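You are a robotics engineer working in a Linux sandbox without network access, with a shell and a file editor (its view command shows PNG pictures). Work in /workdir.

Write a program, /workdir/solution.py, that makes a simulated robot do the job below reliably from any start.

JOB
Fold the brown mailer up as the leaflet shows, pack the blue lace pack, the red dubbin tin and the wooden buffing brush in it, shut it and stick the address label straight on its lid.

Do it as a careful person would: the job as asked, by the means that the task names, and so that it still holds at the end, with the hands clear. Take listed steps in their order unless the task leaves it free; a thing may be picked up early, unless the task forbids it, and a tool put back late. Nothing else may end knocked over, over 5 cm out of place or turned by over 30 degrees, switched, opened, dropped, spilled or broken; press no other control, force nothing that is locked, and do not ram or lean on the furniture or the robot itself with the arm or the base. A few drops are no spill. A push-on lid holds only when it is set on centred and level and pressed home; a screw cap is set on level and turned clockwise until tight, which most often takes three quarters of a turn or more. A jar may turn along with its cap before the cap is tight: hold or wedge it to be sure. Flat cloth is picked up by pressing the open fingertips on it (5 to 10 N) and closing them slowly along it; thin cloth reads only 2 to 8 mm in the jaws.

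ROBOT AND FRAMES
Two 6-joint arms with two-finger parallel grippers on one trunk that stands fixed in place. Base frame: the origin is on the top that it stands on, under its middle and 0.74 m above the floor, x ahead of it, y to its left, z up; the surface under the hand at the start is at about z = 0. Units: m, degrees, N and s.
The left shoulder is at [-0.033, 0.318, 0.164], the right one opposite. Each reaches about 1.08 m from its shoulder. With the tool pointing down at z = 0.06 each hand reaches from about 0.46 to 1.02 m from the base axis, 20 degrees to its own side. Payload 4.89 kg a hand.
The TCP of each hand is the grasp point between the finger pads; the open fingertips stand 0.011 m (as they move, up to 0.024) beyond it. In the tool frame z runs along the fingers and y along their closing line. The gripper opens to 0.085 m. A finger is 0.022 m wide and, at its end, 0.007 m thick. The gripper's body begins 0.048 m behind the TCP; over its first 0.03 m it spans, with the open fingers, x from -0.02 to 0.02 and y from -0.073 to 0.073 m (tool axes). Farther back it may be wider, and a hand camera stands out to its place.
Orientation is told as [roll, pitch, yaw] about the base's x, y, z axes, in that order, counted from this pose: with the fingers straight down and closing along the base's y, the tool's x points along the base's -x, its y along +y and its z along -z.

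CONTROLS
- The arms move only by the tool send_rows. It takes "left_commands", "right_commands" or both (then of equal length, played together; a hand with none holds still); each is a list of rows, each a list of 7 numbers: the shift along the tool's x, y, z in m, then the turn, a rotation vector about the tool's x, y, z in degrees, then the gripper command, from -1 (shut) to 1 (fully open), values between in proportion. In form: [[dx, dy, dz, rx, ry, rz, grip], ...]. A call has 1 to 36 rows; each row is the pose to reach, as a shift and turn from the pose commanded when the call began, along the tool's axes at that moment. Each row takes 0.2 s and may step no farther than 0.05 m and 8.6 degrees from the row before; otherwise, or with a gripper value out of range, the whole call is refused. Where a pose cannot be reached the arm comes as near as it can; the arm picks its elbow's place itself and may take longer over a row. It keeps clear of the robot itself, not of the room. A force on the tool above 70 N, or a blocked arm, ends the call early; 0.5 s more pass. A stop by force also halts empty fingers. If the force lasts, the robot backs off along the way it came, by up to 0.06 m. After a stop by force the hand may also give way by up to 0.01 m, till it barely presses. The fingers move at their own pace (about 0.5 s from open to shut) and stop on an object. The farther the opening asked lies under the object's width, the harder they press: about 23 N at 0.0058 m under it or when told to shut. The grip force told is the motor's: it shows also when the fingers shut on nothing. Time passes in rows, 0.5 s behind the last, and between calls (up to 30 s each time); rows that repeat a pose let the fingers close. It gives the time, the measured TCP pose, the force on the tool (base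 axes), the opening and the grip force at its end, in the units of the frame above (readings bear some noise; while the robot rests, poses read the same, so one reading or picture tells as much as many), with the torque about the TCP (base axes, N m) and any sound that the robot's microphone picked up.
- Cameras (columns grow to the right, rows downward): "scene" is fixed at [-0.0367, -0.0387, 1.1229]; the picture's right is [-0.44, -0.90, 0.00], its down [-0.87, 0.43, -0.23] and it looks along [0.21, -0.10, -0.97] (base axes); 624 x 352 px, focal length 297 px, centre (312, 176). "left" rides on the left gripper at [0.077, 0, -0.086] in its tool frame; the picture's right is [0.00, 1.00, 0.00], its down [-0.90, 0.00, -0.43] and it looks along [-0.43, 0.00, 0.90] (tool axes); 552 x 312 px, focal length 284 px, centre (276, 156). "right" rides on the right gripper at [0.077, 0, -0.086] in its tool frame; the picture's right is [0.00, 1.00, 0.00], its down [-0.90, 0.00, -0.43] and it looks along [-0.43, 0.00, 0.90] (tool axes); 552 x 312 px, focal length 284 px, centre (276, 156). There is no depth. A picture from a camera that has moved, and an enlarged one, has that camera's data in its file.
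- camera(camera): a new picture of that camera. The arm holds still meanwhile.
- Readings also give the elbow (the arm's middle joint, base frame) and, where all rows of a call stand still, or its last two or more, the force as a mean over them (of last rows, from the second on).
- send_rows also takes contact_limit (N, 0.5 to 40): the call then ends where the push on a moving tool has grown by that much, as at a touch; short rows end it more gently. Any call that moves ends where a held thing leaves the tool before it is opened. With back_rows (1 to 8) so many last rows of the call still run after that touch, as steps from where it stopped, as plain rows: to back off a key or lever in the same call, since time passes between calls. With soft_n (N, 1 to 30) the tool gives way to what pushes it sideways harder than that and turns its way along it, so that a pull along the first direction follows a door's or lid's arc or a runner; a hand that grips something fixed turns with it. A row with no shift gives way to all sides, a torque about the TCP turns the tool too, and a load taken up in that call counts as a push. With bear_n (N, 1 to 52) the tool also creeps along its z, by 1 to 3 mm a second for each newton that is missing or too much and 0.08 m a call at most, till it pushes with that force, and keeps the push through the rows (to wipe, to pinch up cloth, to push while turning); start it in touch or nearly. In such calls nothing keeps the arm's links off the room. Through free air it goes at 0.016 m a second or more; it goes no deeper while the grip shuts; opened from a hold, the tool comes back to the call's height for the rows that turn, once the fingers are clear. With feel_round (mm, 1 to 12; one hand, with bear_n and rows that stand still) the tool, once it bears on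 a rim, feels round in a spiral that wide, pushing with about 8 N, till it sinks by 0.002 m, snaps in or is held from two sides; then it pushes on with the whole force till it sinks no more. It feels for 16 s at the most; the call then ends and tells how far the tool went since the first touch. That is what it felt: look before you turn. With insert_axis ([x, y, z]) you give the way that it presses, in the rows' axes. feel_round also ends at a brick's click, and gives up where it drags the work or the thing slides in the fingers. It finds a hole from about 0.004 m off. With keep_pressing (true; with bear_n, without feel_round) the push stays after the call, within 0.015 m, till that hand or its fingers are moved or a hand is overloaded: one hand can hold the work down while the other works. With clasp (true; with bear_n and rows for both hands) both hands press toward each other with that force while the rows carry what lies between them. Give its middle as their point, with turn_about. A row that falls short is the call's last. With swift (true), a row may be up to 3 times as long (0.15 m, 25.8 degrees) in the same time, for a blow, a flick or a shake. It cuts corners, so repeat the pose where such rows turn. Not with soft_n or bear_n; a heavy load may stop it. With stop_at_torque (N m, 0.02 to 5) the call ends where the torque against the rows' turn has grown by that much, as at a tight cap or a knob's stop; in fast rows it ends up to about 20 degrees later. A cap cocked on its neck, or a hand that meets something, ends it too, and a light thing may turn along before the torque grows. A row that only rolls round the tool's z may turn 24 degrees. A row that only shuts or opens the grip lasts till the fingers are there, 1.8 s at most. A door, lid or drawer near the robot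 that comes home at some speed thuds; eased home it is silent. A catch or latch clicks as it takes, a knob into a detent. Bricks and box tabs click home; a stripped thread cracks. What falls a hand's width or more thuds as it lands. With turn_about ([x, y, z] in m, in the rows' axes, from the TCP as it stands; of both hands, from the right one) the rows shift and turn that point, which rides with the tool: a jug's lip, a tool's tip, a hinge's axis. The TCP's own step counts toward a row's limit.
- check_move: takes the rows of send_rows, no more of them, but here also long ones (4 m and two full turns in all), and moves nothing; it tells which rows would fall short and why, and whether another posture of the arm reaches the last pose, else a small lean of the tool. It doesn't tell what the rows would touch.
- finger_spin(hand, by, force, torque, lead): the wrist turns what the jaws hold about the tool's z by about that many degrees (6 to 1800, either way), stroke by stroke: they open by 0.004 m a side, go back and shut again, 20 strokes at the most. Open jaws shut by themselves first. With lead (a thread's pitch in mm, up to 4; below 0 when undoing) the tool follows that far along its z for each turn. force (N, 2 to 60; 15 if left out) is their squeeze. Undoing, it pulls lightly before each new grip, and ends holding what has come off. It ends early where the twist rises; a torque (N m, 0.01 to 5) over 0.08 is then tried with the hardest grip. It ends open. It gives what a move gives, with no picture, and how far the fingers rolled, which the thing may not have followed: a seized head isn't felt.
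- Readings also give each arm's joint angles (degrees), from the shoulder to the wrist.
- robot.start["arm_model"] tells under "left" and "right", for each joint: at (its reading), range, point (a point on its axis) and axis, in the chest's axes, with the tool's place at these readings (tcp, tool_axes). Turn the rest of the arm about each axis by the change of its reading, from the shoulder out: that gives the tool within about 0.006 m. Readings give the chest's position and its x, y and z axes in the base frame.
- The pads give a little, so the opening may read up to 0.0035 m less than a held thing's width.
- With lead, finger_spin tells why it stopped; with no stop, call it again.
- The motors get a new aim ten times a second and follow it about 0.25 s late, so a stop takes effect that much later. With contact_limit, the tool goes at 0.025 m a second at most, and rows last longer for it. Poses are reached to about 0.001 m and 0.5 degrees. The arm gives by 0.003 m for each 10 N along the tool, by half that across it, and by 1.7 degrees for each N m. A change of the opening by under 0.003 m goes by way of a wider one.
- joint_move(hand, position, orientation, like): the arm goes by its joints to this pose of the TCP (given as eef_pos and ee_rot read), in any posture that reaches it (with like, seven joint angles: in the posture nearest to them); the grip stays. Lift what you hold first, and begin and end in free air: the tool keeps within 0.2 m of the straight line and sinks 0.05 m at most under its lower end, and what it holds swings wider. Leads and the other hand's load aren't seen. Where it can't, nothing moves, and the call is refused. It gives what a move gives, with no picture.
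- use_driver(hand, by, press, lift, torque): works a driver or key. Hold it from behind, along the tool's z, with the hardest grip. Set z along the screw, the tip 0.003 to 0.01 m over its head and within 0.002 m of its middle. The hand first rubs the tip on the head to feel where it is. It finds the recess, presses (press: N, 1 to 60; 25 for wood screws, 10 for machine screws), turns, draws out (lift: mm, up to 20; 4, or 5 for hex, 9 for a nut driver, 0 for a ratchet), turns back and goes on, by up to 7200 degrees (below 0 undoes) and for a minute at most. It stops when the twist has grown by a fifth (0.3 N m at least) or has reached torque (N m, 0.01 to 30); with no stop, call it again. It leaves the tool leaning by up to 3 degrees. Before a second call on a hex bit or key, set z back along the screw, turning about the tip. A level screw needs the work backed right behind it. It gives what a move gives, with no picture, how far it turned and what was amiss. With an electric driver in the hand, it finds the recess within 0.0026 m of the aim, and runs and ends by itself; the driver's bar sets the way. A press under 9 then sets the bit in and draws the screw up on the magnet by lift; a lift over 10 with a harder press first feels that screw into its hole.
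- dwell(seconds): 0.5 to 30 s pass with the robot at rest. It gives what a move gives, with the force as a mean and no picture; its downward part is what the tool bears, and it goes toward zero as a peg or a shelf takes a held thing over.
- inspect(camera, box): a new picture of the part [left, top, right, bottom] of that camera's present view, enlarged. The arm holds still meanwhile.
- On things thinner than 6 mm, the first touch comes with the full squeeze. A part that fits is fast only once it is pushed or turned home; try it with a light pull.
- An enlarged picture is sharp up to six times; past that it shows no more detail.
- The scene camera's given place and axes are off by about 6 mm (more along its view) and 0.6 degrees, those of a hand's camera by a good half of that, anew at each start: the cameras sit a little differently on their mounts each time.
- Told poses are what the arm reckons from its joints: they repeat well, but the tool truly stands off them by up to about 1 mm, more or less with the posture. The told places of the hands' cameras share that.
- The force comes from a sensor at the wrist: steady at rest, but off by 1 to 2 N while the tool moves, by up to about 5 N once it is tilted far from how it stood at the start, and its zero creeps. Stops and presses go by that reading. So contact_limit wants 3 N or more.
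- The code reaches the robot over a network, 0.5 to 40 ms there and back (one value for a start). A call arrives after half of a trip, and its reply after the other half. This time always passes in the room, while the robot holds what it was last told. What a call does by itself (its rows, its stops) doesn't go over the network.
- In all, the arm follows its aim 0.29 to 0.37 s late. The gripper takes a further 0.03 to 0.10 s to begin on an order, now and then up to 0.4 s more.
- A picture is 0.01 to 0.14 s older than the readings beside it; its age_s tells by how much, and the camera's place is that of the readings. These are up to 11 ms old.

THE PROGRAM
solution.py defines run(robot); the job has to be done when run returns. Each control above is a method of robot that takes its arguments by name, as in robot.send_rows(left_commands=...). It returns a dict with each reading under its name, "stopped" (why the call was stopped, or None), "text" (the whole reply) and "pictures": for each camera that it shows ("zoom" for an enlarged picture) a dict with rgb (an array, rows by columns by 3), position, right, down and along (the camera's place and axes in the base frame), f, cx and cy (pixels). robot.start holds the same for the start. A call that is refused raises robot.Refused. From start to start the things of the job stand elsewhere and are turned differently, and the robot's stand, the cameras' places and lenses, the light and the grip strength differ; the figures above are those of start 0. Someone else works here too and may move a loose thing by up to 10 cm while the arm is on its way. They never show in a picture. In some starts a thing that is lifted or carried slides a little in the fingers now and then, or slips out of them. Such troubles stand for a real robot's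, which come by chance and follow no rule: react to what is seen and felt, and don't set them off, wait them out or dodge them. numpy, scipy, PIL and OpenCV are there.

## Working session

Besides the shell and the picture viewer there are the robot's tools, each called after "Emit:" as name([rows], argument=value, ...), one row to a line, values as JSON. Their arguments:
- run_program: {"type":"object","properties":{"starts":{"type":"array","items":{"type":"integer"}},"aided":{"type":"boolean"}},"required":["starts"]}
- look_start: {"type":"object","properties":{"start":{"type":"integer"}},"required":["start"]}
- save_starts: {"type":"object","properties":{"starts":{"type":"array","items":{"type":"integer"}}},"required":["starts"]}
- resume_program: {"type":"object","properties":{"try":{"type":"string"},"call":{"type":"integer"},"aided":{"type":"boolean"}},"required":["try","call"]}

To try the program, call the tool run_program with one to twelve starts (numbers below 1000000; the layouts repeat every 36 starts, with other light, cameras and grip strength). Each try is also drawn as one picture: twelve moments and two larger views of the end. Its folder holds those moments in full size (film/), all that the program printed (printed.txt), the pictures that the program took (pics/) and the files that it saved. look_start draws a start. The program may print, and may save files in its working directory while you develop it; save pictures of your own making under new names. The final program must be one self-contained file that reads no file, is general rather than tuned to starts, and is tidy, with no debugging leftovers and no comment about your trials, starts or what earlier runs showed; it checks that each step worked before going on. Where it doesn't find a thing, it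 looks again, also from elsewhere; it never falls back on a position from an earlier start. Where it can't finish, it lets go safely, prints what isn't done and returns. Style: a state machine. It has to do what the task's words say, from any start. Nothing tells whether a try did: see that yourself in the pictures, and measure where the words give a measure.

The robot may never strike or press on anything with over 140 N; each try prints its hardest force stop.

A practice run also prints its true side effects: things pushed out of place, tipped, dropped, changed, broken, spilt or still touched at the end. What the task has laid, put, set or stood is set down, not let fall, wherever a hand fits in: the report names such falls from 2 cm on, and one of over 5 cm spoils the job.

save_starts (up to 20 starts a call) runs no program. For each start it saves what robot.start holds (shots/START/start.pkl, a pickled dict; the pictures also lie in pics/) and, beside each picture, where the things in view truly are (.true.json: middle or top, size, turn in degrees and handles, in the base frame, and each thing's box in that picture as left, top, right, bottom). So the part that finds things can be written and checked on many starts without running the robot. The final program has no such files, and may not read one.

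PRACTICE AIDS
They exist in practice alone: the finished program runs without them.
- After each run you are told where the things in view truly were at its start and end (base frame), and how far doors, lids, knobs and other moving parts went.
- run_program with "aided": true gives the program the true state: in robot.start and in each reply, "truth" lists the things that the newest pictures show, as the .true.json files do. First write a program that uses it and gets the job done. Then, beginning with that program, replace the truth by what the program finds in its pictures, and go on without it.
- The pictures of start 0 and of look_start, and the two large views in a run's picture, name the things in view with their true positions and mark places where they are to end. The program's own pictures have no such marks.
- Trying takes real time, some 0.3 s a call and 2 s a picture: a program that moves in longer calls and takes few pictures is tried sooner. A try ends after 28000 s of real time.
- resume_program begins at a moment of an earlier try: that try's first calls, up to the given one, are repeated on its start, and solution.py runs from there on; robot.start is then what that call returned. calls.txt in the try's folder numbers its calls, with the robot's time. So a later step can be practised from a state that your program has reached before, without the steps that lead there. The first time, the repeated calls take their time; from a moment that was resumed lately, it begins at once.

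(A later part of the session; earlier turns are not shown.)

```bash
cd /workdir; wc -l src/*.py solution.py; ls dev; ls -d runs/* 2>/dev/null | tail -5; ls | head -50
```

```text
   241 src/a_geom.py
   121 src/b_mailer.py
   448 src/c_strokes.py
   544 src/d_plan.py
   245 src/e_rig.py
   381 src/f_sight.py
   330 src/g_eyes.py
   387 src/h_job.py
  2697 solution.py
  5394 total
__pycache__
aid.py
build.sh
cal.py
cal2.py
calls.py
col.py
d1.py
d2.py
d3.py
d4.py
data.py
diag.py
drags.py
ed.py
exp.py
fail.py
fake.py
fwmap.py
fws.py
fwv.py
fwv2.py
kin.py
lab.py
layouts.py
lib.py
lifts.py
maps.py
mk.sh
mk_layouts.py
mont.py
ortho.py
peels.py
picks.py
pr.py
pr2.py
pr3.py
pr4.py
probe.pkl
probe.py
probe2.pkl
rolls.py
st.py
stops.py
t1.py
t_drop.py
t_full.py
t_head.py
t_label.py
t_layouts.py
t_peel.py
t_probe.py
t_push.py
t_rec.py
top.py
tumbles.py
vm.py
vt.py
why_route.py
runs/085_start178
runs/086_start150
runs/086_start166
runs/086_start167
runs/086_start171
dev
pics
runs
shots
solution.py
src
start0
```

```bash
cd /workdir; cat src/g_eyes.py
```

```text
# --------------------------------------------------------------------------
# Looking
# --------------------------------------------------------------------------

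MAST_BALLS = np.vstack([np.linspace((0, 0, 100), (-167, 0, 1086), 41),
                        [(0, 0, 25), (-55, 0, 90), (0, 0, 90), (55, 0, 90)]])
MAST_RADII = np.array([24] * 41 + [54, 44, 38, 38])
BESIDE_LENS = np.array([place.get("x", 0) <= 0 for _, place in ARM])
SPRING = {"lid": 10, "outer wall": 12, "wall": 25, "wing": 25}  # by how much a crease may stay open
ROUND_A_FOOT = ((120, 200), (400, 250), (330, 680), (50, 800), (-200, 280))


def patch(x, y, radius):
    return np.array([(x, y, 0) + radius * share * heading(way) for way in range(0, 360, 45) for share in (0.4, 1)])


class Looker:
    """Takes pictures, and takes a hand's camera to where it sees a place."""

    def __init__(self, rig, room):
        self.rig, self.room, pictures = rig, room, rig.reading["pictures"]
        self.lenses = {name: Lens(name, picture) for name, picture in pictures.items()}
        self.mounts = {name: inv(self.carrier(name)) @ camera_pose(picture) for name, picture in pictures.items()}
        self.moment, self.newest = rig.reading, {name: self.view_of(name, pictures[name]) for name in pictures}

    def carrier(self, camera):
        return self.rig.at(camera) if camera in HANDS else np.eye(4)

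    def obstacles(self, camera, **arms):
        """The robot's balls and their radii, as they stand in a camera's way."""
        arms = {**{hand: self.rig.balls(hand) for hand in HANDS}, **arms}
        kept = {hand: BESIDE_LENS | (hand != camera) for hand in HANDS}
        return (np.vstack([MAST_BALLS] + [arms[hand][kept[hand]] for hand in HANDS]),
                np.concatenate([MAST_RADII] + [ARM_RADII[kept[hand]] for hand in HANDS]))

    def view_of(self, camera, picture):
        return View(self.lenses[camera], picture, *self.obstacles(camera))

    def view(self, camera):
        """What a camera sees now."""
        if self.moment is not self.rig.reading:
            self.moment, self.newest = self.rig.reading, {}
        if camera not in self.newest:
            self.newest[camera] = self.view_of(camera, self.rig.robot.camera(camera=camera)["pictures"][camera])
        return self.newest[camera]

    def share_seen(self, camera, carrier, points, **arms):
        eye = carrier @ self.mounts[camera]
        framed = self.lenses[camera].frames(apply(inv(eye), points))
        return np.mean(framed & ~hidden(eye[:3, 3], points, *self.obstacles(camera, **arms)))

    def views_of(self, points, cameras=("scene", *HANDS)):
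        """Views by the cameras that see some of the points from where they are."""
        return [self.view(camera) for camera in cameras if self.share_seen(camera, self.carrier(camera), points) > 0.08]

    def look_at(self, points, distance, hands=HANDS, unlike=(), past=()):
        """Takes a free hand's camera to a clear view of the points that is unlike the given views
        and goes past the blocks `past`. Returns a list with that view, or an empty one."""
        rig, middle, options = self.rig, points.mean(0), []
        aims = list(itertools.product(range(0, 360, 20), (-25, -12, 0, 15), (1, 0.8, 1.25)))
        for hand in (hand for hand in hands if hand not in rig.loads):
            poses = np.array([tool((0, 0, 0), camera, lean, camera) for camera, lean, _ in aims])
            eyes = poses @ self.mounts[hand]
            poses = shifted(poses, middle - eyes[:, :3, 3] - distance * np.array(aims)[:, 2:] * eyes[:, :3, 2])
            q = joints(hand, poses)
            reached = np.flatnonzero(np.isfinite(q).all(1))
            for k in reached[self.room.travel_gap(hand, q[reached], OPEN, FAR_OFF, self.room.card()) > 20]:
                balls, eye, (_, lean, share) = arm_shape(hand, q[k], OPEN)[1], poses[k] @ self.mounts[hand], aims[k]
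                cost = 2 * abs(lean + 15) + 300 * abs(share - 1) + np.abs(q[k] - rig.angles(hand)).max() / 2
                cost += 150 * (arms_gap(balls, rig.balls(OTHER[hand])) < TIGHT)
                cost -= 600 * self.share_seen(hand, poses[k], points, **{hand: balls})
                cost += 600 * np.mean(box_distance(past, np.linspace(points, eye[:3, 3], 20)[2:]).min(0) < 8)
                cost += sum(5 * max(80 - norm(turn_between(eye, view.told)), 0) for view in unlike)
                options.append((cost, hand, poses[k]))
        for _, hand, T in sorted(options, key=lambda option: option[0])[:12:3]:
            if any(rig.try_travel({hand: [(T, OPEN)]}, alone) for alone in (True, False)):
                return [self.view(hand)]
        return []


def best_match(figure, views, low, high, guess, spread):
    """The best fit of a figure anywhere between two corners, or None."""
    fits = [(Fit(figure, views, [*spot, *guess[3:]], spread), score)
            for spot, score in (locate(figure, views, low, high) if views else []) if score > 0.25 * figure.shown]
    fits = [(fit.share + score, fit) for fit, score in fits if fit.share > figure.least_share]
    return max(fits, key=lambda pair: pair[0])[1] if fits else None


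class Eyes(Looker):
    """Keeps what is known of the room up to date."""

    def __init__(self, rig, room):
        super().__init__(rig, room)
        self.seen_as = {}  # the figure by which a thing was last found

    def survey(self):
        """Looks all round the robot, with the hands high and only over what has been seen to be table."""
        room, views = self.room, [self.view(camera) for camera in self.lenses]
        balls, radii = self.obstacles("scene")
        low = balls[:, 2] < CEILING
        taken = np.vstack([balls[low, :2] + s * (radii[low, None] + 12) for s in (1, -1)])
        room.headroom = 280.0
        self.find_bounds(views, taken)
        looks = [(hand, x, s * y) for hand, s in zip(HANDS, (1, -1)) for x, y in ROUND_A_FOOT]
        for look in 2 * looks:
            if look in looks and inside(room.table, np.array(look[1:])) > -330:
                for view in self.look_at(patch(*look[1:], 150), 520, look[:1]):
                    views.append(view)
                    looks.remove(look)
                    self.find_bounds(views, taken)
        views.append(self.view("scene"))
        self.find_bounds(views, taken)
        spots = {name: self.discover(name, figure, views) for name, figure in FIGURES.items()}
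        for name, spot in spots.items():
            room.put(name, spot)
        room.headroom = 0.0
        self.find_bounds(views, taken)
        self.calibrate(views)
        self.find_bounds(views, taken)
        close = [view for view in views if view.lens.name in HANDS]
        for name, spot in spots.items():
            if name != "mailer":
                room.put(name, Fit(FIGURES[name], close, spot, ROUGH).state)
        known = [face for name, spot in spots.items() for face in FIGURES[name].faces(spot)]
        room.blocks.update(clutter(close, room.table, known + [box.corners() for box in room.blocks.values()]))

    def find_bounds(self, views, taken):
        """The arms may use the space over the table, that which they took at first,
        and that on the side which the leaflet faces, where one stands to read it."""
        room = self.room
        for lens in self.lenses.values():
            lens.balance([view for view in views if view.lens is lens])
        room.table = table_extent([view for view in views if view.lens.balanced])
        free = np.vstack([taken, room.table + (0 if room.headroom else [[-25], [25]])])
        leaflet = best_match(FIGURES["leaflet"], views, *room.table, np.zeros(3), ROUGH)
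        if leaflet:
            free = np.vstack([free, 1000 * np.round(heading(leaflet.state[2] - 90)[:2])])
        room.walls = np.array([free.min(0), free.max(0)])

    def discover(self, name, figure, views):
        """A thing's spot, from the views so far or else from new ones."""
        fit = best_match(figure, views, *self.room.table, np.zeros(3), ROUGH)
        fit = fit or best_match(figure, [view for view in views if view.lens.name in HANDS], *self.room.table,
                                np.zeros(3), ROUGH)
        return (fit or self.find(name, figure, locate(figure, views, *self.room.table)[0][0], ROUGH, 10)).state

    def calibrate(self, survey):
        """Learns how the cameras sit on their mounts, from views of the flat blank."""
        room, figure, lenses = self.room, FIGURES["mailer"], list(self.lenses.values())
        for _ in range(3):
            views = []
            for hand, distance in itertools.product(HANDS, (380, 260, 320)):
                own = [view for view in views if view.lens.name == hand]
                views += self.look_at(apply(room.mailer, patch(0, 60, 170)), distance, [hand], own)
            views.append(self.view("scene"))
            fit = self.find("mailer", figure, spot_of(room.mailer), ROUGH, 10)
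            stayed = spot_distance(fit.state, spot_of(room.mailer)) < 15
            room.put("mailer", fit.state)
            if stayed:
                break
            survey = []
        for reaches in ((25, 16, 10), (8, 6, 4, 3)):
            fit = Fit(figure, survey + views, fit.state, ROUGH, reaches, lenses)
            for lens in lenses:
                own = [view.lens is lens for view in survey + views]
                lens.wobble = 0.7 if (fit.counts * fit.shares)[own].sum() > 100 else lens.wobble
        room.put("mailer", fit.state)

    def find(self, name, figure, guess, spread, precision, past=()):
        """Fits a figure near a guess to within `precision`. Where the cameras don't show it well enough from
        where they are, a hand goes to look: there, from other sides, and then all over the table."""
        state, distance = np.array(guess, float), 190 + 0.7 * norm(figure.marks - figure.marks.mean(0)).max()
        (x0, y0), (x1, y1) = self.room.table
        elsewhere = dots(np.linspace(x0 + 150, x1 - 150, 3), np.arange(y0 + 150, y1, 340), 0)
        elsewhere = sorted(elsewhere, key=lambda place: -norm(place[:2] - state[:2]))
        views, looked, misses = self.views_of(apply(lying(*state[:3]), figure.marks)), [], 0
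        while True:
            fit = Fit(figure, views, state, spread) if views else None
            if not (fit and fit.is_sure()):
                fit = best_match(figure, views, state[:2] - 250, state[:2] + 250, state, spread) if looked else None
            if fit and (fit.doubt() < precision or len(looked) > 2):
                return fit
            state, misses = fit.state if fit else state, misses + (fit is None)
            if fit or misses < 4:
                new = self.look_at(apply(lying(*state[:3]), figure.marks), distance + 150 * (misses > 1 and not fit),
                                   unlike=looked, past=past)
                if fit and not new:
                    return fit
                views, looked = (views if fit else looked[-1:]) + new, looked + new
            elif elsewhere:
                state[:2] = elsewhere.pop()[:2]
                views = looked = self.look_at(patch(*state[:2], 150), 500, past=past)
            else:
                raise Lost(f"the {name} is nowhere to be seen")

    def find_thing(self, name, precision):
        """Finds the feeder, the board or one of the goods again. Returns how far it has moved."""
        room, before = self.room, spot_of(self.room.frames[name])
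        for _ in range(2):
            level = room.frames[name][2, 3]
            figure = goods_figure(name, level) if name in GOODS else FIGURES[name]
            fit = self.find(name, figure, spot_of(room.frames[name]), ROUGH, precision, room.card())
            spot, self.seen_as[name] = fit.state, fit.figure
            room.put(name, (*spot[:2], before[2] + wrap(spot[2] - before[2], figure.period)))
            if room.frames[name][2, 3] == level:
                break
        return spot_distance(spot_of(room.frames[name]), before)

    def sees_in_place(self, name, hand):
        """Whether one of the goods still lies where it did, as a hand astride it sees it."""
        spot = spot_of(self.room.frames[name])[:2]
        (found, _), *_ = locate(self.seen_as[name], [self.view(hand)], spot - 60, spot + 60)
        return norm(found[:2] - spot) < 13

    def sees_packed(self, name):
        """Whether one of the goods lies in the mailer. Its walls may hide a part of it."""
        room, figure, place = self.room, goods_figure(name, CARD), spot_of(self.room.frames[name])
        marks = apply(lying(*place), figure.marks)
        for look in (lambda: self.views_of(marks, HANDS), lambda: self.look_at(marks, 260, past=room.card())):
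            views = look() if room.level_at(place) == CARD else []
            for spot, score in locate(figure, views, place[:2] - 25, place[:2] + 25)[:1] if views else []:
                if score > 0.3 and room.level_at(spot) == CARD:
                    return True
        self.find_thing(name, 5)
        return room.frames[name][2, 3] == CARD

    def mailer_guess(self, folds, angles):
        """The mailer's figure, its state as last seen and how far that may be off."""
        figure = MailerFigure(angles, folds)
        return (figure, np.array([*spot_of(self.room.mailer), *(angles.get(name, 0) for name in figure.loose)]),
                np.array([8, 8, 3, *figure.loose.values()]))

    def adopt(self, fit):
        self.room.put("mailer", fit.state)
        self.room.angles = fit.figure.angles_at(fit.state)

    def find_mailer(self, precision=2.2):
        self.adopt(self.find("mailer", *self.mailer_guess(self.room.folds, self.room.angles), precision))

    def check_mailer(self, **held):
        """Makes sure, without moving, that the mailer is where it was, if with some creases held at other angles."""
        figure, guess, spread = self.mailer_guess(self.room.folds, {**self.room.angles, **held})
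        marks = apply(self.room.mailer, figure.marks)
        for cameras in (HANDS, ("scene", *HANDS)):
            views = self.views_of(marks, cameras)
            fit = Fit(figure, views, guess, spread / 4, (12, 8, 5, 3)) if views else None
            if fit and fit.is_sure() and fit.doubt() < 2.2:
                break
        if fit and fit.counts.sum() > 25:
            if fit.share < 0.45 or spot_distance(fit.state[:3], guess[:3]) > 9:
                raise Moved("the mailer has moved")
            self.room.put("mailer", fit.state)

    def sees_folded(self, result):
        """Finds how far the creases have gone toward a step's result, and tells whether that is far enough."""
        def reached(fit):
            return all(fit.figure.angles_at(fit.state)[name] > angle - spring for name, angle in result.items()
                       for kind, spring in SPRING.items() if name.endswith(kind))

        room, fits = self.room, []
        guesses = [self.mailer_guess({**room.folds, **result}, {**room.angles, **result})]
        for share in (0.5, 0):
            partly = {name: share * angle + (1 - share) * room.angles.get(name, 0) for name, angle in result.items()}
            guesses.append(self.mailer_guess(room.folds, {**room.angles, **partly}))
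        telling = np.vstack([apply(room.mailer @ panel_poses(figure.angles)[name], PANELS[name][2])
                             for figure, _, _ in guesses for name in result])
        views, looked = self.views_of(apply(room.mailer, guesses[0][0].marks)), []
        for attempt in range(3):
            if attempt:
                looked += self.look_at(telling, 360, unlike=looked)
            seen = looked if len(looked) > 1 else views + looked
            fits = [Fit(figure, seen, guess, spread) for figure, guess, spread in guesses if seen]
            if looked and not any(fit.is_sure() for fit in fits):
                fits = [best_match(figure, seen, guess[:2] - 150, guess[:2] + 150, guess, spread) or fit
                        for fit, (figure, guess, spread) in zip(fits, guesses)]
            leads = [250] + [fit.lead_over(fits[0]) for fit in fits[1:]]
            if fits and fits[0].is_sure() and reached(fits[0]) and leads[1] < 250 and leads[2] < -250:
                break
        if not fits:
            raise Trouble("no camera gets a view of the mailer")
        self.adopt(fits[np.argmax(leads)])
        return reached(fits[np.argmax(leads)])

    def sees_ears_in(self, ears):
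        """Whether bare table shows wherever these ears would stand if they were still out."""
        room, looked = self.room, []
        before, room.angles = room.angles, {**room.angles, **ears}
        self.find_mailer(4)
        angles = {**room.angles, **ears}
        places = [[apply(room.mailer @ panel_poses({**angles, ear: angle})[ear], PANELS[ear][2])
                   for angle in range(-75, 31, 15)] for ear in ears]
        outlines, (x0, y0), (x1, y1) = np.reshape(places, (-1, 3)), *room.table
        table = along_outline(np.array([(x0, y0, 0), (x1, y0, 0), (x1, y1, 0), (x0, y1, 0)]), 20)
        things = [apply(room.mailer @ T, along_outline(PANELS[name][2], 10)) for name, T in panel_poses(angles).items()]
        things += [face for name in ("leaflet", "board") for face in FIGURES[name].faces(spot_of(room.frames[name]))]
        counts, views = np.zeros((*np.shape(places)[:2], 2)), self.views_of(outlines, HANDS)
        for attempt in range(3):
            if attempt:
                views = self.look_at(outlines, 260, unlike=looked)
                looked += views
            for view in views:
                bare = view.open * view.silhouette([table]) * (1 - cv2.dilate(view.silhouette(things), np.ones((15, 15))))
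                votes = np.dstack([bare * (view.colour("brown") > 0.7), bare])
                counts += [[votes[view.silhouette([face]) > 0].sum(0) for face in faces] for faces in places]
            if (np.median(counts[..., 1], 1) > 250).all():
                break
        out = (counts[..., 0] > 0.8 * counts[..., 1] + 40).any(1)
        room.angles.update({ear: before.get(ear, 0) if is_out else 85 for ear, is_out in zip(ears, out)})
        return not out.any()

    def check_feeder(self, hand):
        """Makes sure, from beside it, that the feeder is where it was."""
        spot = spot_of(self.room.frames["feeder"])
        fit = Fit(FEEDER_BODY, [self.view(hand)], spot, (2, 2, 1), (10, 6, 4))
        if fit.counts.sum() > 20 and fit.share < 0.2:
            raise Moved("the feeder has moved")

    def find_stuck_label(self):
        """The label's spot on the lid, in the mailer's frame, or None."""
        place, views = self.room.mailer @ pose((*LABEL_AT[:2], 0)), []
        for _ in range(2):
            views += self.look_at(apply(place, STUCK_LABEL.blanks), 260, unlike=views)
            fit = best_match(STUCK_LABEL, views, place[:2, 3] - 70, place[:2, 3] + 70, np.zeros(3), ROUGH)
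            if fit:
                self.find_mailer()
                x, y, yaw = spot_of(inv(self.room.mailer) @ lying(*fit.state))
                return x, y, wrap(yaw, 180)
        return None
```

```bash
cd /workdir; cat src/f_sight.py
```

```text
# --------------------------------------------------------------------------
# Finding things in pictures
# --------------------------------------------------------------------------

def camera_pose(picture):
    axes = np.transpose([picture[name] for name in ("right", "down", "along")])
    return pose(1000 * np.array(picture["position"]), Rotation.from_matrix(axes).as_matrix())


def hidden(eye, points, balls, radii):
    """Which points a set of balls hides from the eye."""
    rays, balls = np.float32(points - eye), np.float32(balls - eye)
    reach = norm(rays)[:, None]
    ahead = rays @ balls.T / reach
    along = np.clip(ahead, 0, reach)
    return (along * (along - 2 * ahead) < np.float32(radii ** 2 - norm(balls) ** 2)).any(1)


def ramp(value, none, full):
    return np.clip((value - none) / (full - none), 0, 1)


COLOURS = {
    "brown": lambda view, red, yellow, warmth: ramp(warmth, 3, 26) * ramp(view.logs[..., 2], 548, 535),
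    "pale": lambda view, red, yellow, warmth: ramp(warmth, 24, 1),
    "orange": lambda view, red, yellow, warmth: ramp(red - 0.2 * yellow, 8, 19) * ramp(red, 50, 38),
    "red": lambda view, red, yellow, warmth: ramp(red - 0.6 * yellow, 8, 45),
    "blue": lambda view, red, yellow, warmth: ramp(warmth, -3, -40),
    "cream": lambda view, red, yellow, warmth: ramp(yellow, 0, 5),
    "grey": lambda view, red, yellow, warmth: ramp(np.hypot(cv2.blur(red, (5, 5)) / 2, cv2.blur(yellow, (5, 5))), 4.5, 1.5),
    "vivid": lambda view, red, yellow, warmth: ramp(np.hypot(red, yellow), 10, 25),
    "dark": lambda view, red, yellow, warmth: ramp(view.shade(), 25, 70) * ramp(np.hypot(red, yellow), 32, 20),
    "black": lambda view, red, yellow, warmth: ramp(view.shade(), 50, 110),
    "light": lambda view, red, yellow, warmth: ramp(view.shade(), 85, 5),
}


class Lens:
    """What is learnt of a camera: how it really sits on its mount, and the colour that it gives the grey table."""

    def __init__(self, name, picture):
        self.name, self.offset, self.white, self.balanced = name, np.eye(4), np.float32([2, 2]), False
        self.f, self.centre = picture["f"], np.array([picture["cx"], picture["cy"]]) - 0.5
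        self.spread = np.repeat((6.0, 0.6) if name == "scene" else (3.5, 0.35), 3)
        self.wobble = 12.0 if name == "scene" else 4.0  # how far off one picture's place may be

    def frames(self, local):
        """Which points, given in the camera's frame, are inside its picture."""
        return (self.f * np.abs(local[:, :2]) < self.centre * local[:, 2:]).all(1)

    def balance(self, views):
        """Finds the commonest near-grey between the robot's feet."""
        points = dots(range(-60, 340, 12), range(-480, 481, 12), 0)
        logs = np.vstack([sample(view.logs, view.pixels(points)[0][None])[0][view.sees(points)] for view in views])
        tints = -np.diff(logs[(logs.max(1) < 550) & (logs.min(1) > 460)])
        for reach in (16, 12, 8, 6, 4):
            near = norm(tints - self.white) < reach
            if near.sum() > 40:
                self.white, self.balanced = np.median(tints[near], 0), True


class View:
    """A picture, less the parts that the robot covers."""

    def __init__(self, lens, picture, balls, radii):
        self.lens, self.told = lens, camera_pose(picture)
        self.f, self.centre, self.colours = lens.f, lens.centre, {}
        self.logs = 100 * np.log(cv2.GaussianBlur(np.float32(picture["rgb"]), (0, 0), 0.7) + 8)
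        rows, columns = self.logs.shape[:2]
        v, u = np.mgrid[1.5:rows:4, 1.5:columns:4]
        rays = np.stack([u - self.centre[0], v - self.centre[1], 0 * u + self.f], -1).reshape(-1, 3)
        covered = hidden(np.zeros(3), 3000 / self.f * rays, apply(inv(self.told), balls), radii + 4).reshape(u.shape)
        self.open = np.float32(cv2.resize(np.float32(covered), (columns, rows)) == 0)
        if lens.name == "scene":  # dark housings stand close before it
            self.open *= 1 - cv2.dilate(cv2.erode(np.uint8(self.shade() > 50), np.ones((31, 31))), np.ones((41, 41)))

    def eye(self):
        return self.told @ self.lens.offset

    def pixels(self, points):
        """Where points show in the picture, and where they are in the camera's frame."""
        local = apply(inv(self.eye()), points)
        return self.centre + self.f * local[..., :2] / np.maximum(local[..., 2:], 10), local

    def sees(self, points):
        pixels, local = self.pixels(points)
        return (sample(self.open, pixels[None])[0] == 1) & (local[:, 2] > 30)

    def silhouette(self, faces):
        mask = np.zeros(self.open.shape, np.uint8)
        for face in faces:
            pixels, local = self.pixels(face)
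            if (local[:, 2] > 10).sum() > 2:
                cv2.fillPoly(mask, [np.int32(16 * pixels[local[:, 2] > 10])], 1, shift=4)
        return np.float32(mask)

    def tints(self):
        """Redness and yellowness against the table's grey, and the warmth of both, which is 30 for the card."""
        red, yellow = (self.logs[..., k] - self.logs[..., k + 1] - self.lens.white[k] for k in (0, 1))
        return red, yellow, 0.47 * red + 0.88 * yellow

    def shade(self):
        """How much darker than the light parts of the picture each pixel is."""
        return np.percentile(self.logs[::4, ::4, 2], 80) - self.logs[..., 2]

    def colour(self, name):
        """How much each pixel looks like this colour, from 0 to 1."""
        white, image = self.colours.get(name, (None, None))
        if white is not self.lens.white:
            white, image = self.colours[name] = self.lens.white, COLOURS[name](self, *self.tints())
        return image

    def flattened(self, image, corner, step, size):
        """An image of this view, laid on a level grid (rows along x) that begins at a corner."""
        inward = inv(self.eye())
        plane = np.column_stack([step * inward[:3, 1], step * inward[:3, 0], apply(inward, corner)])
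        to_pixels = np.array([(self.f, 0, self.centre[0]), (0, self.f, self.centre[1]), Z]) @ plane
        flat = cv2.warpPerspective(image, to_pixels, tuple(size[::-1]), flags=cv2.INTER_LINEAR | cv2.WARP_INVERSE_MAP)
        flat[np.add.outer(plane[2, 1] * np.arange(size[0]), plane[2, 0] * np.arange(size[1])) + plane[2, 2] < 30] = 0
        return flat


def sample(image, pixels):
    return cv2.remap(image, np.float32(pixels), None, cv2.INTER_LINEAR)


def slab(outline, low, high):
    """The faces of an upright prism."""
    under, over = (np.array([(x, y, z) for x, y, *_ in outline], float) for z in (low, high))
    return [over, under] + [np.array([under[k - 1], under[k], over[k], over[k - 1]]) for k in range(len(outline))]


def oblong(width, length):
    return [(x * width / 2, y * length / 2) for x, y in ((1, -1), (1, 1), (-1, 1), (-1, -1))]


def dots(xs, ys, z):
    return np.array([(x, y, z) for x in xs for y in ys], float)


class Figure:
    """The look of a rigid thing: faces whose outline parts its colour from the rest, and marks and
    blanks where that colour is and where it isn't. The thing itself may hide all but the share `shown`
    of them. Its state is its spot."""

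    def __init__(self, colour, faces, marks, blanks, period=360.0, edge_colour=None, shown=1.0):
        self.colour, self.edge_colour, self.period = colour, edge_colour or colour, period
        self.outlines = [along_outline(face, 6) for face in faces]
        self.marks, self.blanks, self.shown, self.tumbled = marks, blanks, shown, []
        self.least_share = 0.36 if edge_colour else 0.55 * shown

    def faces(self, state):
        frame = lying(*state)
        return [apply(frame, outline) for outline in self.outlines]


class MailerFigure(Figure):
    """The mailer with its creases at these angles. Its state is its spot and the angles
    of the creases that are off the table and not locked by the folds made so far."""

    def __init__(self, angles, folds):
        self.angles, self.loose, poses = angles, {}, panel_poses(angles)
        locked = [f"{side} {name}" for side in SIDES if f"{side} inner wall" in folds for name in SIDE_PANELS]
        for name, (parent, _, _) in PANELS.items():
            if (name in angles or parent in self.loose) and name not in locked:
                self.loose[name] = 14 if name in angles and name != "lid" else 10
        if "lid" in folds:
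            self.loose = {"front wall": 4, "back wall": 2, "lid": 6}
        marks = [apply(T, 0.85 * along_outline(PANELS[name][2], 45) + 0.15 * PANELS[name][2].mean(0))
                 for name, T in poses.items()]
        around = dots(range(-300, 301, 25), range(-175, 351, 25), 0)
        off = box_distance(mailer_boxes(np.eye(4), [angles]), around)
        super().__init__("brown", [outline for _, _, outline in PANELS.values()], np.vstack(marks),
                         around[(off > 14) & (off < 40)])
        self.skins = [(1,) if T[2, 2] == 1 else (1, -1) for T in poses.values()]

    def angles_at(self, state):
        return {**self.angles, **dict(zip(self.loose, state[3:]))}

    def faces(self, state):
        frame, poses = lying(*state[:3]), panel_poses(self.angles_at(state))
        return [apply(frame @ T, outline + skin * CARD / 2 * Z)
                for T, outline, skins in zip(poses.values(), self.outlines, self.skins) for skin in skins]


def slab_figure(colour, outline, low, high, border=8.0, period=180.0):
    faces = slab(outline, low, high)[:1 if low == high else None]
    rim = along_outline(faces[0], 2 * border)
    inside, outside = (rim * (*(1 + s * border / np.max(outline, 0)), 1) for s in (-0.8, 1.5))
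    return Figure(colour, faces, inside, outside, period)


@functools.cache
def goods_figure(name, level):
    """How one of the goods looks on this level, and how it may look after a fall."""
    width, length, height = GOODS[name]
    if name == "lace pack":
        upright, *tumbled = (slab_figure("blue", oblong(across, length), level, level + up)
                             for across, up in ((width, height), (height, width)))
    elif name == "buffing brush":
        upright = slab_figure("orange", oblong(width, length), level + 8, level + height)
        tumbled = [slab_figure("orange", oblong(11, length), level, level + width, 5),
                   slab_figure("black", oblong(width - 5, length - 8), level + 11, level + height)]
    else:
        disc = width / 2 * np.array([heading(way) for way in range(0, 360, 12)])
        upright, on_rim = slab_figure("red", disc[:, :2], level, level + height, period=1), disc[:, ::-1]
        tumbled = [Figure("red", slab(disc[:, :2], level, level + 8), disc + (level + 4) * Z,
                          np.vstack([1.4 * disc, 0.5 * disc + height * Z]) + level * Z, period=1, shown=0.35),
                   Figure("red", [on_rim + (x, 0, level + width / 2) for x in (1, 9)],
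                          on_rim[on_rim[:, 2] > 9] + (5, 0, level + width / 2), 1.5 * disc + (level + 30) * Z, shown=0.7)]
    upright.tumbled = tumbled
    return upright


FIGURES = {
    "mailer": MailerFigure({}, {}),
    "leaflet": Figure("brown", [apply(LEAFLET_FACE @ pose(151.5 * Y), slab(oblong(420, 303), 0, 0)[0])],
                      apply(LEAFLET_FACE, dots(range(-162, 163, 81), (65, 195), 0)),
                      apply(LEAFLET_FACE, dots(range(-162, 163, 54), (15, 145, 255), 0)), edge_colour="cream"),
    "board": slab_figure("brown", oblong(140, 270), 0, BOARD_TOP, 14),
    "feeder": Figure("dark", slab(oblong(*LABEL), 0, FEEDER_TOP)[:1],
                     np.vstack([dots(range(-50, 51, 25), (55, 85), FEEDER_TOP), dots((-55, 55), (-5, 15, 35), FEEDER_TOP)]),
                     dots((-41, -14, 14, 41), (-10, 14, 38), FEEDER_TOP), edge_colour="light"),
    **{name: goods_figure(name, BOARD_TOP) for name in GOODS},
}
FEEDER_BODY = Figure("dark", slab(np.add(oblong(120, 110), (0, 40)), 0, FEEDER_TOP), FIGURES["feeder"].marks, None)
STUCK_LABEL = slab_figure("pale", oblong(*LABEL), LABEL_AT[2], LABEL_AT[2], 5)
ROUGH = np.array([10.0, 10.0, 6.0])  # how far off a spot may be before it is fitted


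def mosaic(views, votes, corner, step, size):
    """The mean of the views' votes (value times weight, weight) on a level grid, and their weight."""
    total = sum(view.flattened(vote, corner, step, size) for view, vote in zip(views, votes))
    return total[..., 0] / (total[..., 1] + 0.1), total[..., 1]


def colour_votes(views, colour):
    return [np.dstack([(2 * view.colour(colour) - 1) * view.open, view.open]) for view in views]


def table_extent(views):
    """The lowest and highest x and y at which the views show the grey table, or the robot stands on it."""
    corner, step, extent = np.array([-800.0, -1600.0]), 5, np.array([(-20.0, -490.0), (130.0, 490.0)])
    if views:
        votes = [vote * (view.logs.max(2, keepdims=True) < 552) for view, vote in zip(views, colour_votes(views, "grey"))]
        grey = np.uint8(mosaic(views, votes, (*corner, 0), step, (360, 640))[0] > 0.1)
        grey = cv2.morphologyEx(grey, cv2.MORPH_OPEN, np.ones((9, 9)))
        for axis in (0, 1):
            span = [*extent[:, axis], *(corner[axis] + step * np.flatnonzero(grey.sum(1 - axis) * step > 160))]
            extent[:, axis] = min(span), max(span)
    return extent


def clutter(views, table, known):
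    """Blocks for the coloured things on the table that are none of those known, given as sets of points."""
    votes, step, blocks = colour_votes(views, "vivid"), 10, {}
    for view, vote in zip(views, votes):
        hulls = [points[cv2.convexHull(np.float32(view.pixels(points)[0]), returnPoints=False)[:, 0]] for points in known]
        vote *= 1 - cv2.dilate(view.silhouette(hulls), np.ones((7, 7)))[..., None]
    vivid = mosaic(views, votes, (*(table[0] + 20), 0), step, np.int32((table[1] - table[0] - 40) / step))[0] > 0.6
    for k, cells in enumerate(ndimage.find_objects(ndimage.label(ndimage.binary_opening(vivid, np.ones((4, 4))))[0])):
        low, high = (table[0] + 20 + step * np.array([getattr(cut, end) for cut in cells]) for end in ("start", "stop"))
        blocks[f"clutter {k}"] = Box(np.eye(4), (*(low - step), 0), (*high, 60))
    return blocks


def locate(figure, views, low, high):
    """The few spots between two corners at which a figure's marks agree best with the views, and how well (up to 1)."""
    points = np.vstack([figure.marks, figure.blanks])
    weights = np.concatenate([np.full(len(each), s / len(each)) for each, s in ((figure.marks, 1), (figure.blanks, -1))])
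    step = 5 if norm(points[:, :2]).max() < 120 else 10
    reach = int(norm(points[:, :2]).max() / step) + 1
    cells = np.int32((np.subtract(high, low)) / step) + 1
    levels, level_of = np.unique(np.round(points[:, 2] / 6) * 6, return_inverse=True)
    votes = colour_votes(views, figure.colour)
    maps = [cv2.blur(mosaic(views, votes, (*(np.array(low) - reach * step), z), step, cells + 2 * reach)[0], (2, 2))
            for z in levels]
    best, yaws = np.full(cells, -np.inf, np.float32), np.zeros(cells)
    for yaw in np.arange(0, figure.period, min(150 / reach, 8)):
        places = np.minimum(np.int32(np.round((points @ rot(Z, yaw).T)[:, :2] / step + 0.5)) + reach, 2 * reach)
        score = np.zeros(cells, np.float32)
        for (i, j), level, weight in zip(places, level_of, weights):
            cv2.scaleAdd(maps[level][i:i + cells[0], j:j + cells[1]], weight / 2, score, score)
        yaws[score > best], best = yaw, np.maximum(best, score)
    peaks = np.argwhere(best == ndimage.maximum_filter(best, 5))
    peaks = peaks[np.argsort(-best[tuple(peaks.T)])[:4]]
    return [(np.append(low + step * peak, yaws[tuple(peak)]), best[tuple(peak)]) for peak in peaks]


TAPS = np.arange(-14, 15)


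def find_edges(view, image, faces, reach):
    """Looks across a figure's outline for the edge of its colour, up to `reach` away. Returns the outline's points
    in view (their numbers, places in the camera's frame, normals) and the edge's offsets in pixels, or NaN."""
    pixels, local = view.pixels(np.vstack(faces))
    ahead = view.pixels(np.vstack([np.roll(face, -1, 0) for face in faces]))[0] - pixels
    behind = pixels - view.pixels(np.vstack([np.roll(face, 1, 0) for face in faces]))[0]
    normals = ahead[:, ::-1] * (1, -1) / (norm(ahead)[:, None] + 1e-9)
    sides = sample(view.silhouette(faces), pixels[:, None] + normals[:, None] * np.array([-3, -1.6, 1.6, 3])[:, None])
    outward = np.round(sides) @ (1, 1, -1, -1) / 2
    straight = (ahead * behind).sum(1) > 0.8 * norm(ahead) * norm(behind)
    rows = np.flatnonzero((np.abs(outward) == 1) & straight & (local[:, 2] > 30) & (norm(ahead) > 0.7))
    normals, stride = normals[rows] * outward[rows, None], np.maximum(reach * view.f / local[rows, 2] / 10, 0.6)
    if not len(rows):
        return rows, local[rows], normals, stride
    across = pixels[rows, None] + (stride[:, None] * normals)[:, None] * TAPS[:, None]
    profile, seen = sample(image, across), sample(view.open, across) == 1
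    contrast = ndimage.correlate1d(profile, np.array([1, 1, 1, 1, 0, -1, -1, -1, -1]) / 4, mode="nearest")
    contrast *= ndimage.minimum_filter1d(seen, 7, mode="constant")
    peak = (contrast - 0.012 * np.abs(TAPS)).argmax(1)
    slope = np.maximum(-np.diff(profile), 0) ** 2 * (np.abs(TAPS[1:] - 0.5 - TAPS[peak, None]) < 3)
    offsets = stride * (slope @ (TAPS[1:] - 0.5)) / (slope.sum(1) + 1e-9)
    offsets[contrast[np.arange(len(rows)), peak] < 0.33] = np.nan
    kept = seen[:, np.abs(TAPS) <= 4].all(1)
    return rows[kept], local[rows[kept]], normals[kept], offsets[kept]


class Fit:
    """A figure's state, fitted to the edges in some views from a guess that is good to about `spread`.
    `error` is what remains of that, and `shares` tells for each view how much of the outline was found in place."""

    def __init__(self, figure, views, guess, spread, reaches=(24, 16, 10, 6, 4, 3), lenses=()):
        self.figure, self.views, self.state, size = figure, views, np.array(guess, float), len(guess)
        spreads = np.concatenate([spread, *(lens.spread for lens in lenses), *([view.lens.wobble] * 3 for view in views)])
        images, gone = [view.colour(figure.edge_colour) for view in views], np.zeros(len(spreads))
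        self.radius = norm(figure.marks[:, :2] - figure.marks[:, :2].mean(0)).max()
        for reach in np.minimum(reaches, 4 + self.radius / 5):
            faces = figure.faces(self.state)
            motions = np.stack([np.vstack(figure.faces(self.state + nudge)) - np.vstack(faces)
                                for nudge in 0.01 * np.eye(size)], -1) / 0.01
            parts = []
            for k, (view, image) in enumerate(zip(views, images)):
                rows, local, normals, offsets = find_edges(view, image, faces, reach)
                across = np.column_stack([normals, -(normals * local[:, :2]).sum(1) / local[:, 2]])
                slopes = np.zeros((len(rows), len(spreads)))
                slopes[:, :size] = np.einsum("ni,nij->nj", across @ view.eye()[:3, :3].T, motions[rows])
                if view.lens in lenses:
                    first = size + 6 * lenses.index(view.lens)
                    slopes[:, first:first + 6] = -np.hstack([across, np.radians(np.cross(local, across))])
                first = size + 6 * len(lenses) + 3 * k
                slopes[:, first:first + 3] = -across
                pixel = local[:, 2] / view.f
                parts.append((slopes, offsets * pixel, np.hypot(0.7, 0.5 * pixel), np.full(len(rows), k)))
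            slopes, offsets, noise, view_of = map(np.concatenate, zip(*parts))
            found, offsets = np.isfinite(offsets), np.nan_to_num(offsets)
            misses = offsets
            for tolerance in np.geomspace(reach, 0.3, 7):
                weights = found / (1 + (misses / (noise + tolerance)) ** 2) ** 2 / (2.5 * noise) ** 2
                firmness = (slopes.T * weights) @ slopes + np.diag(spreads ** -2.0)
                change = np.linalg.solve(firmness, slopes.T @ (weights * offsets) - gone / spreads ** 2)
                misses = offsets - slopes @ change
            gone[:size + 6 * len(lenses)] += change[:size + 6 * len(lenses)]
            self.state += change[:size]
            for lens, shift in zip(lenses, change[size:size + 6 * len(lenses)].reshape(-1, 6)):
                lens.offset = lens.offset @ pose(shift[:3], Rotation.from_rotvec(shift[3:], degrees=True).as_matrix())
        good = found & (np.abs(misses) < 2.5 * noise)
        self.error = np.sqrt(np.diag(inv(firmness)))[:size]
        self.counts = np.bincount(view_of, minlength=len(views))
        self.shares = np.bincount(view_of, good, len(views)) / np.maximum(self.counts, 1)
        self.share = good.sum() / max(len(good), 12)

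    def is_sure(self):
        """Whether both the outline and the colour are where they should be."""
        marks = apply(lying(*self.state[:3]), self.figure.marks)
        tones = np.concatenate([sample(view.colour(self.figure.colour), view.pixels(marks)[0][None])[0][view.sees(marks)]
                                for view in self.views])
        return self.share > self.figure.least_share and tones.sum() > 0.4 * self.figure.shown * len(tones)

    def doubt(self):
        """How far off its spot may still be."""
        return norm(self.error[:3] * (1, 1, min(self.radius, 150) / 60 * (self.figure.period > 1)))

    def lead_over(self, other):
        """By how many pixels it agrees better with the views' colours than another fit does."""
        votes = colour_votes(self.views, self.figure.colour)
        mine, theirs = (fit.figure.faces(fit.state) for fit in (self, other))
        return sum((vote[..., 0] * (view.silhouette(mine) - view.silhouette(theirs))).sum()
                   for view, vote in zip(self.views, votes))
```

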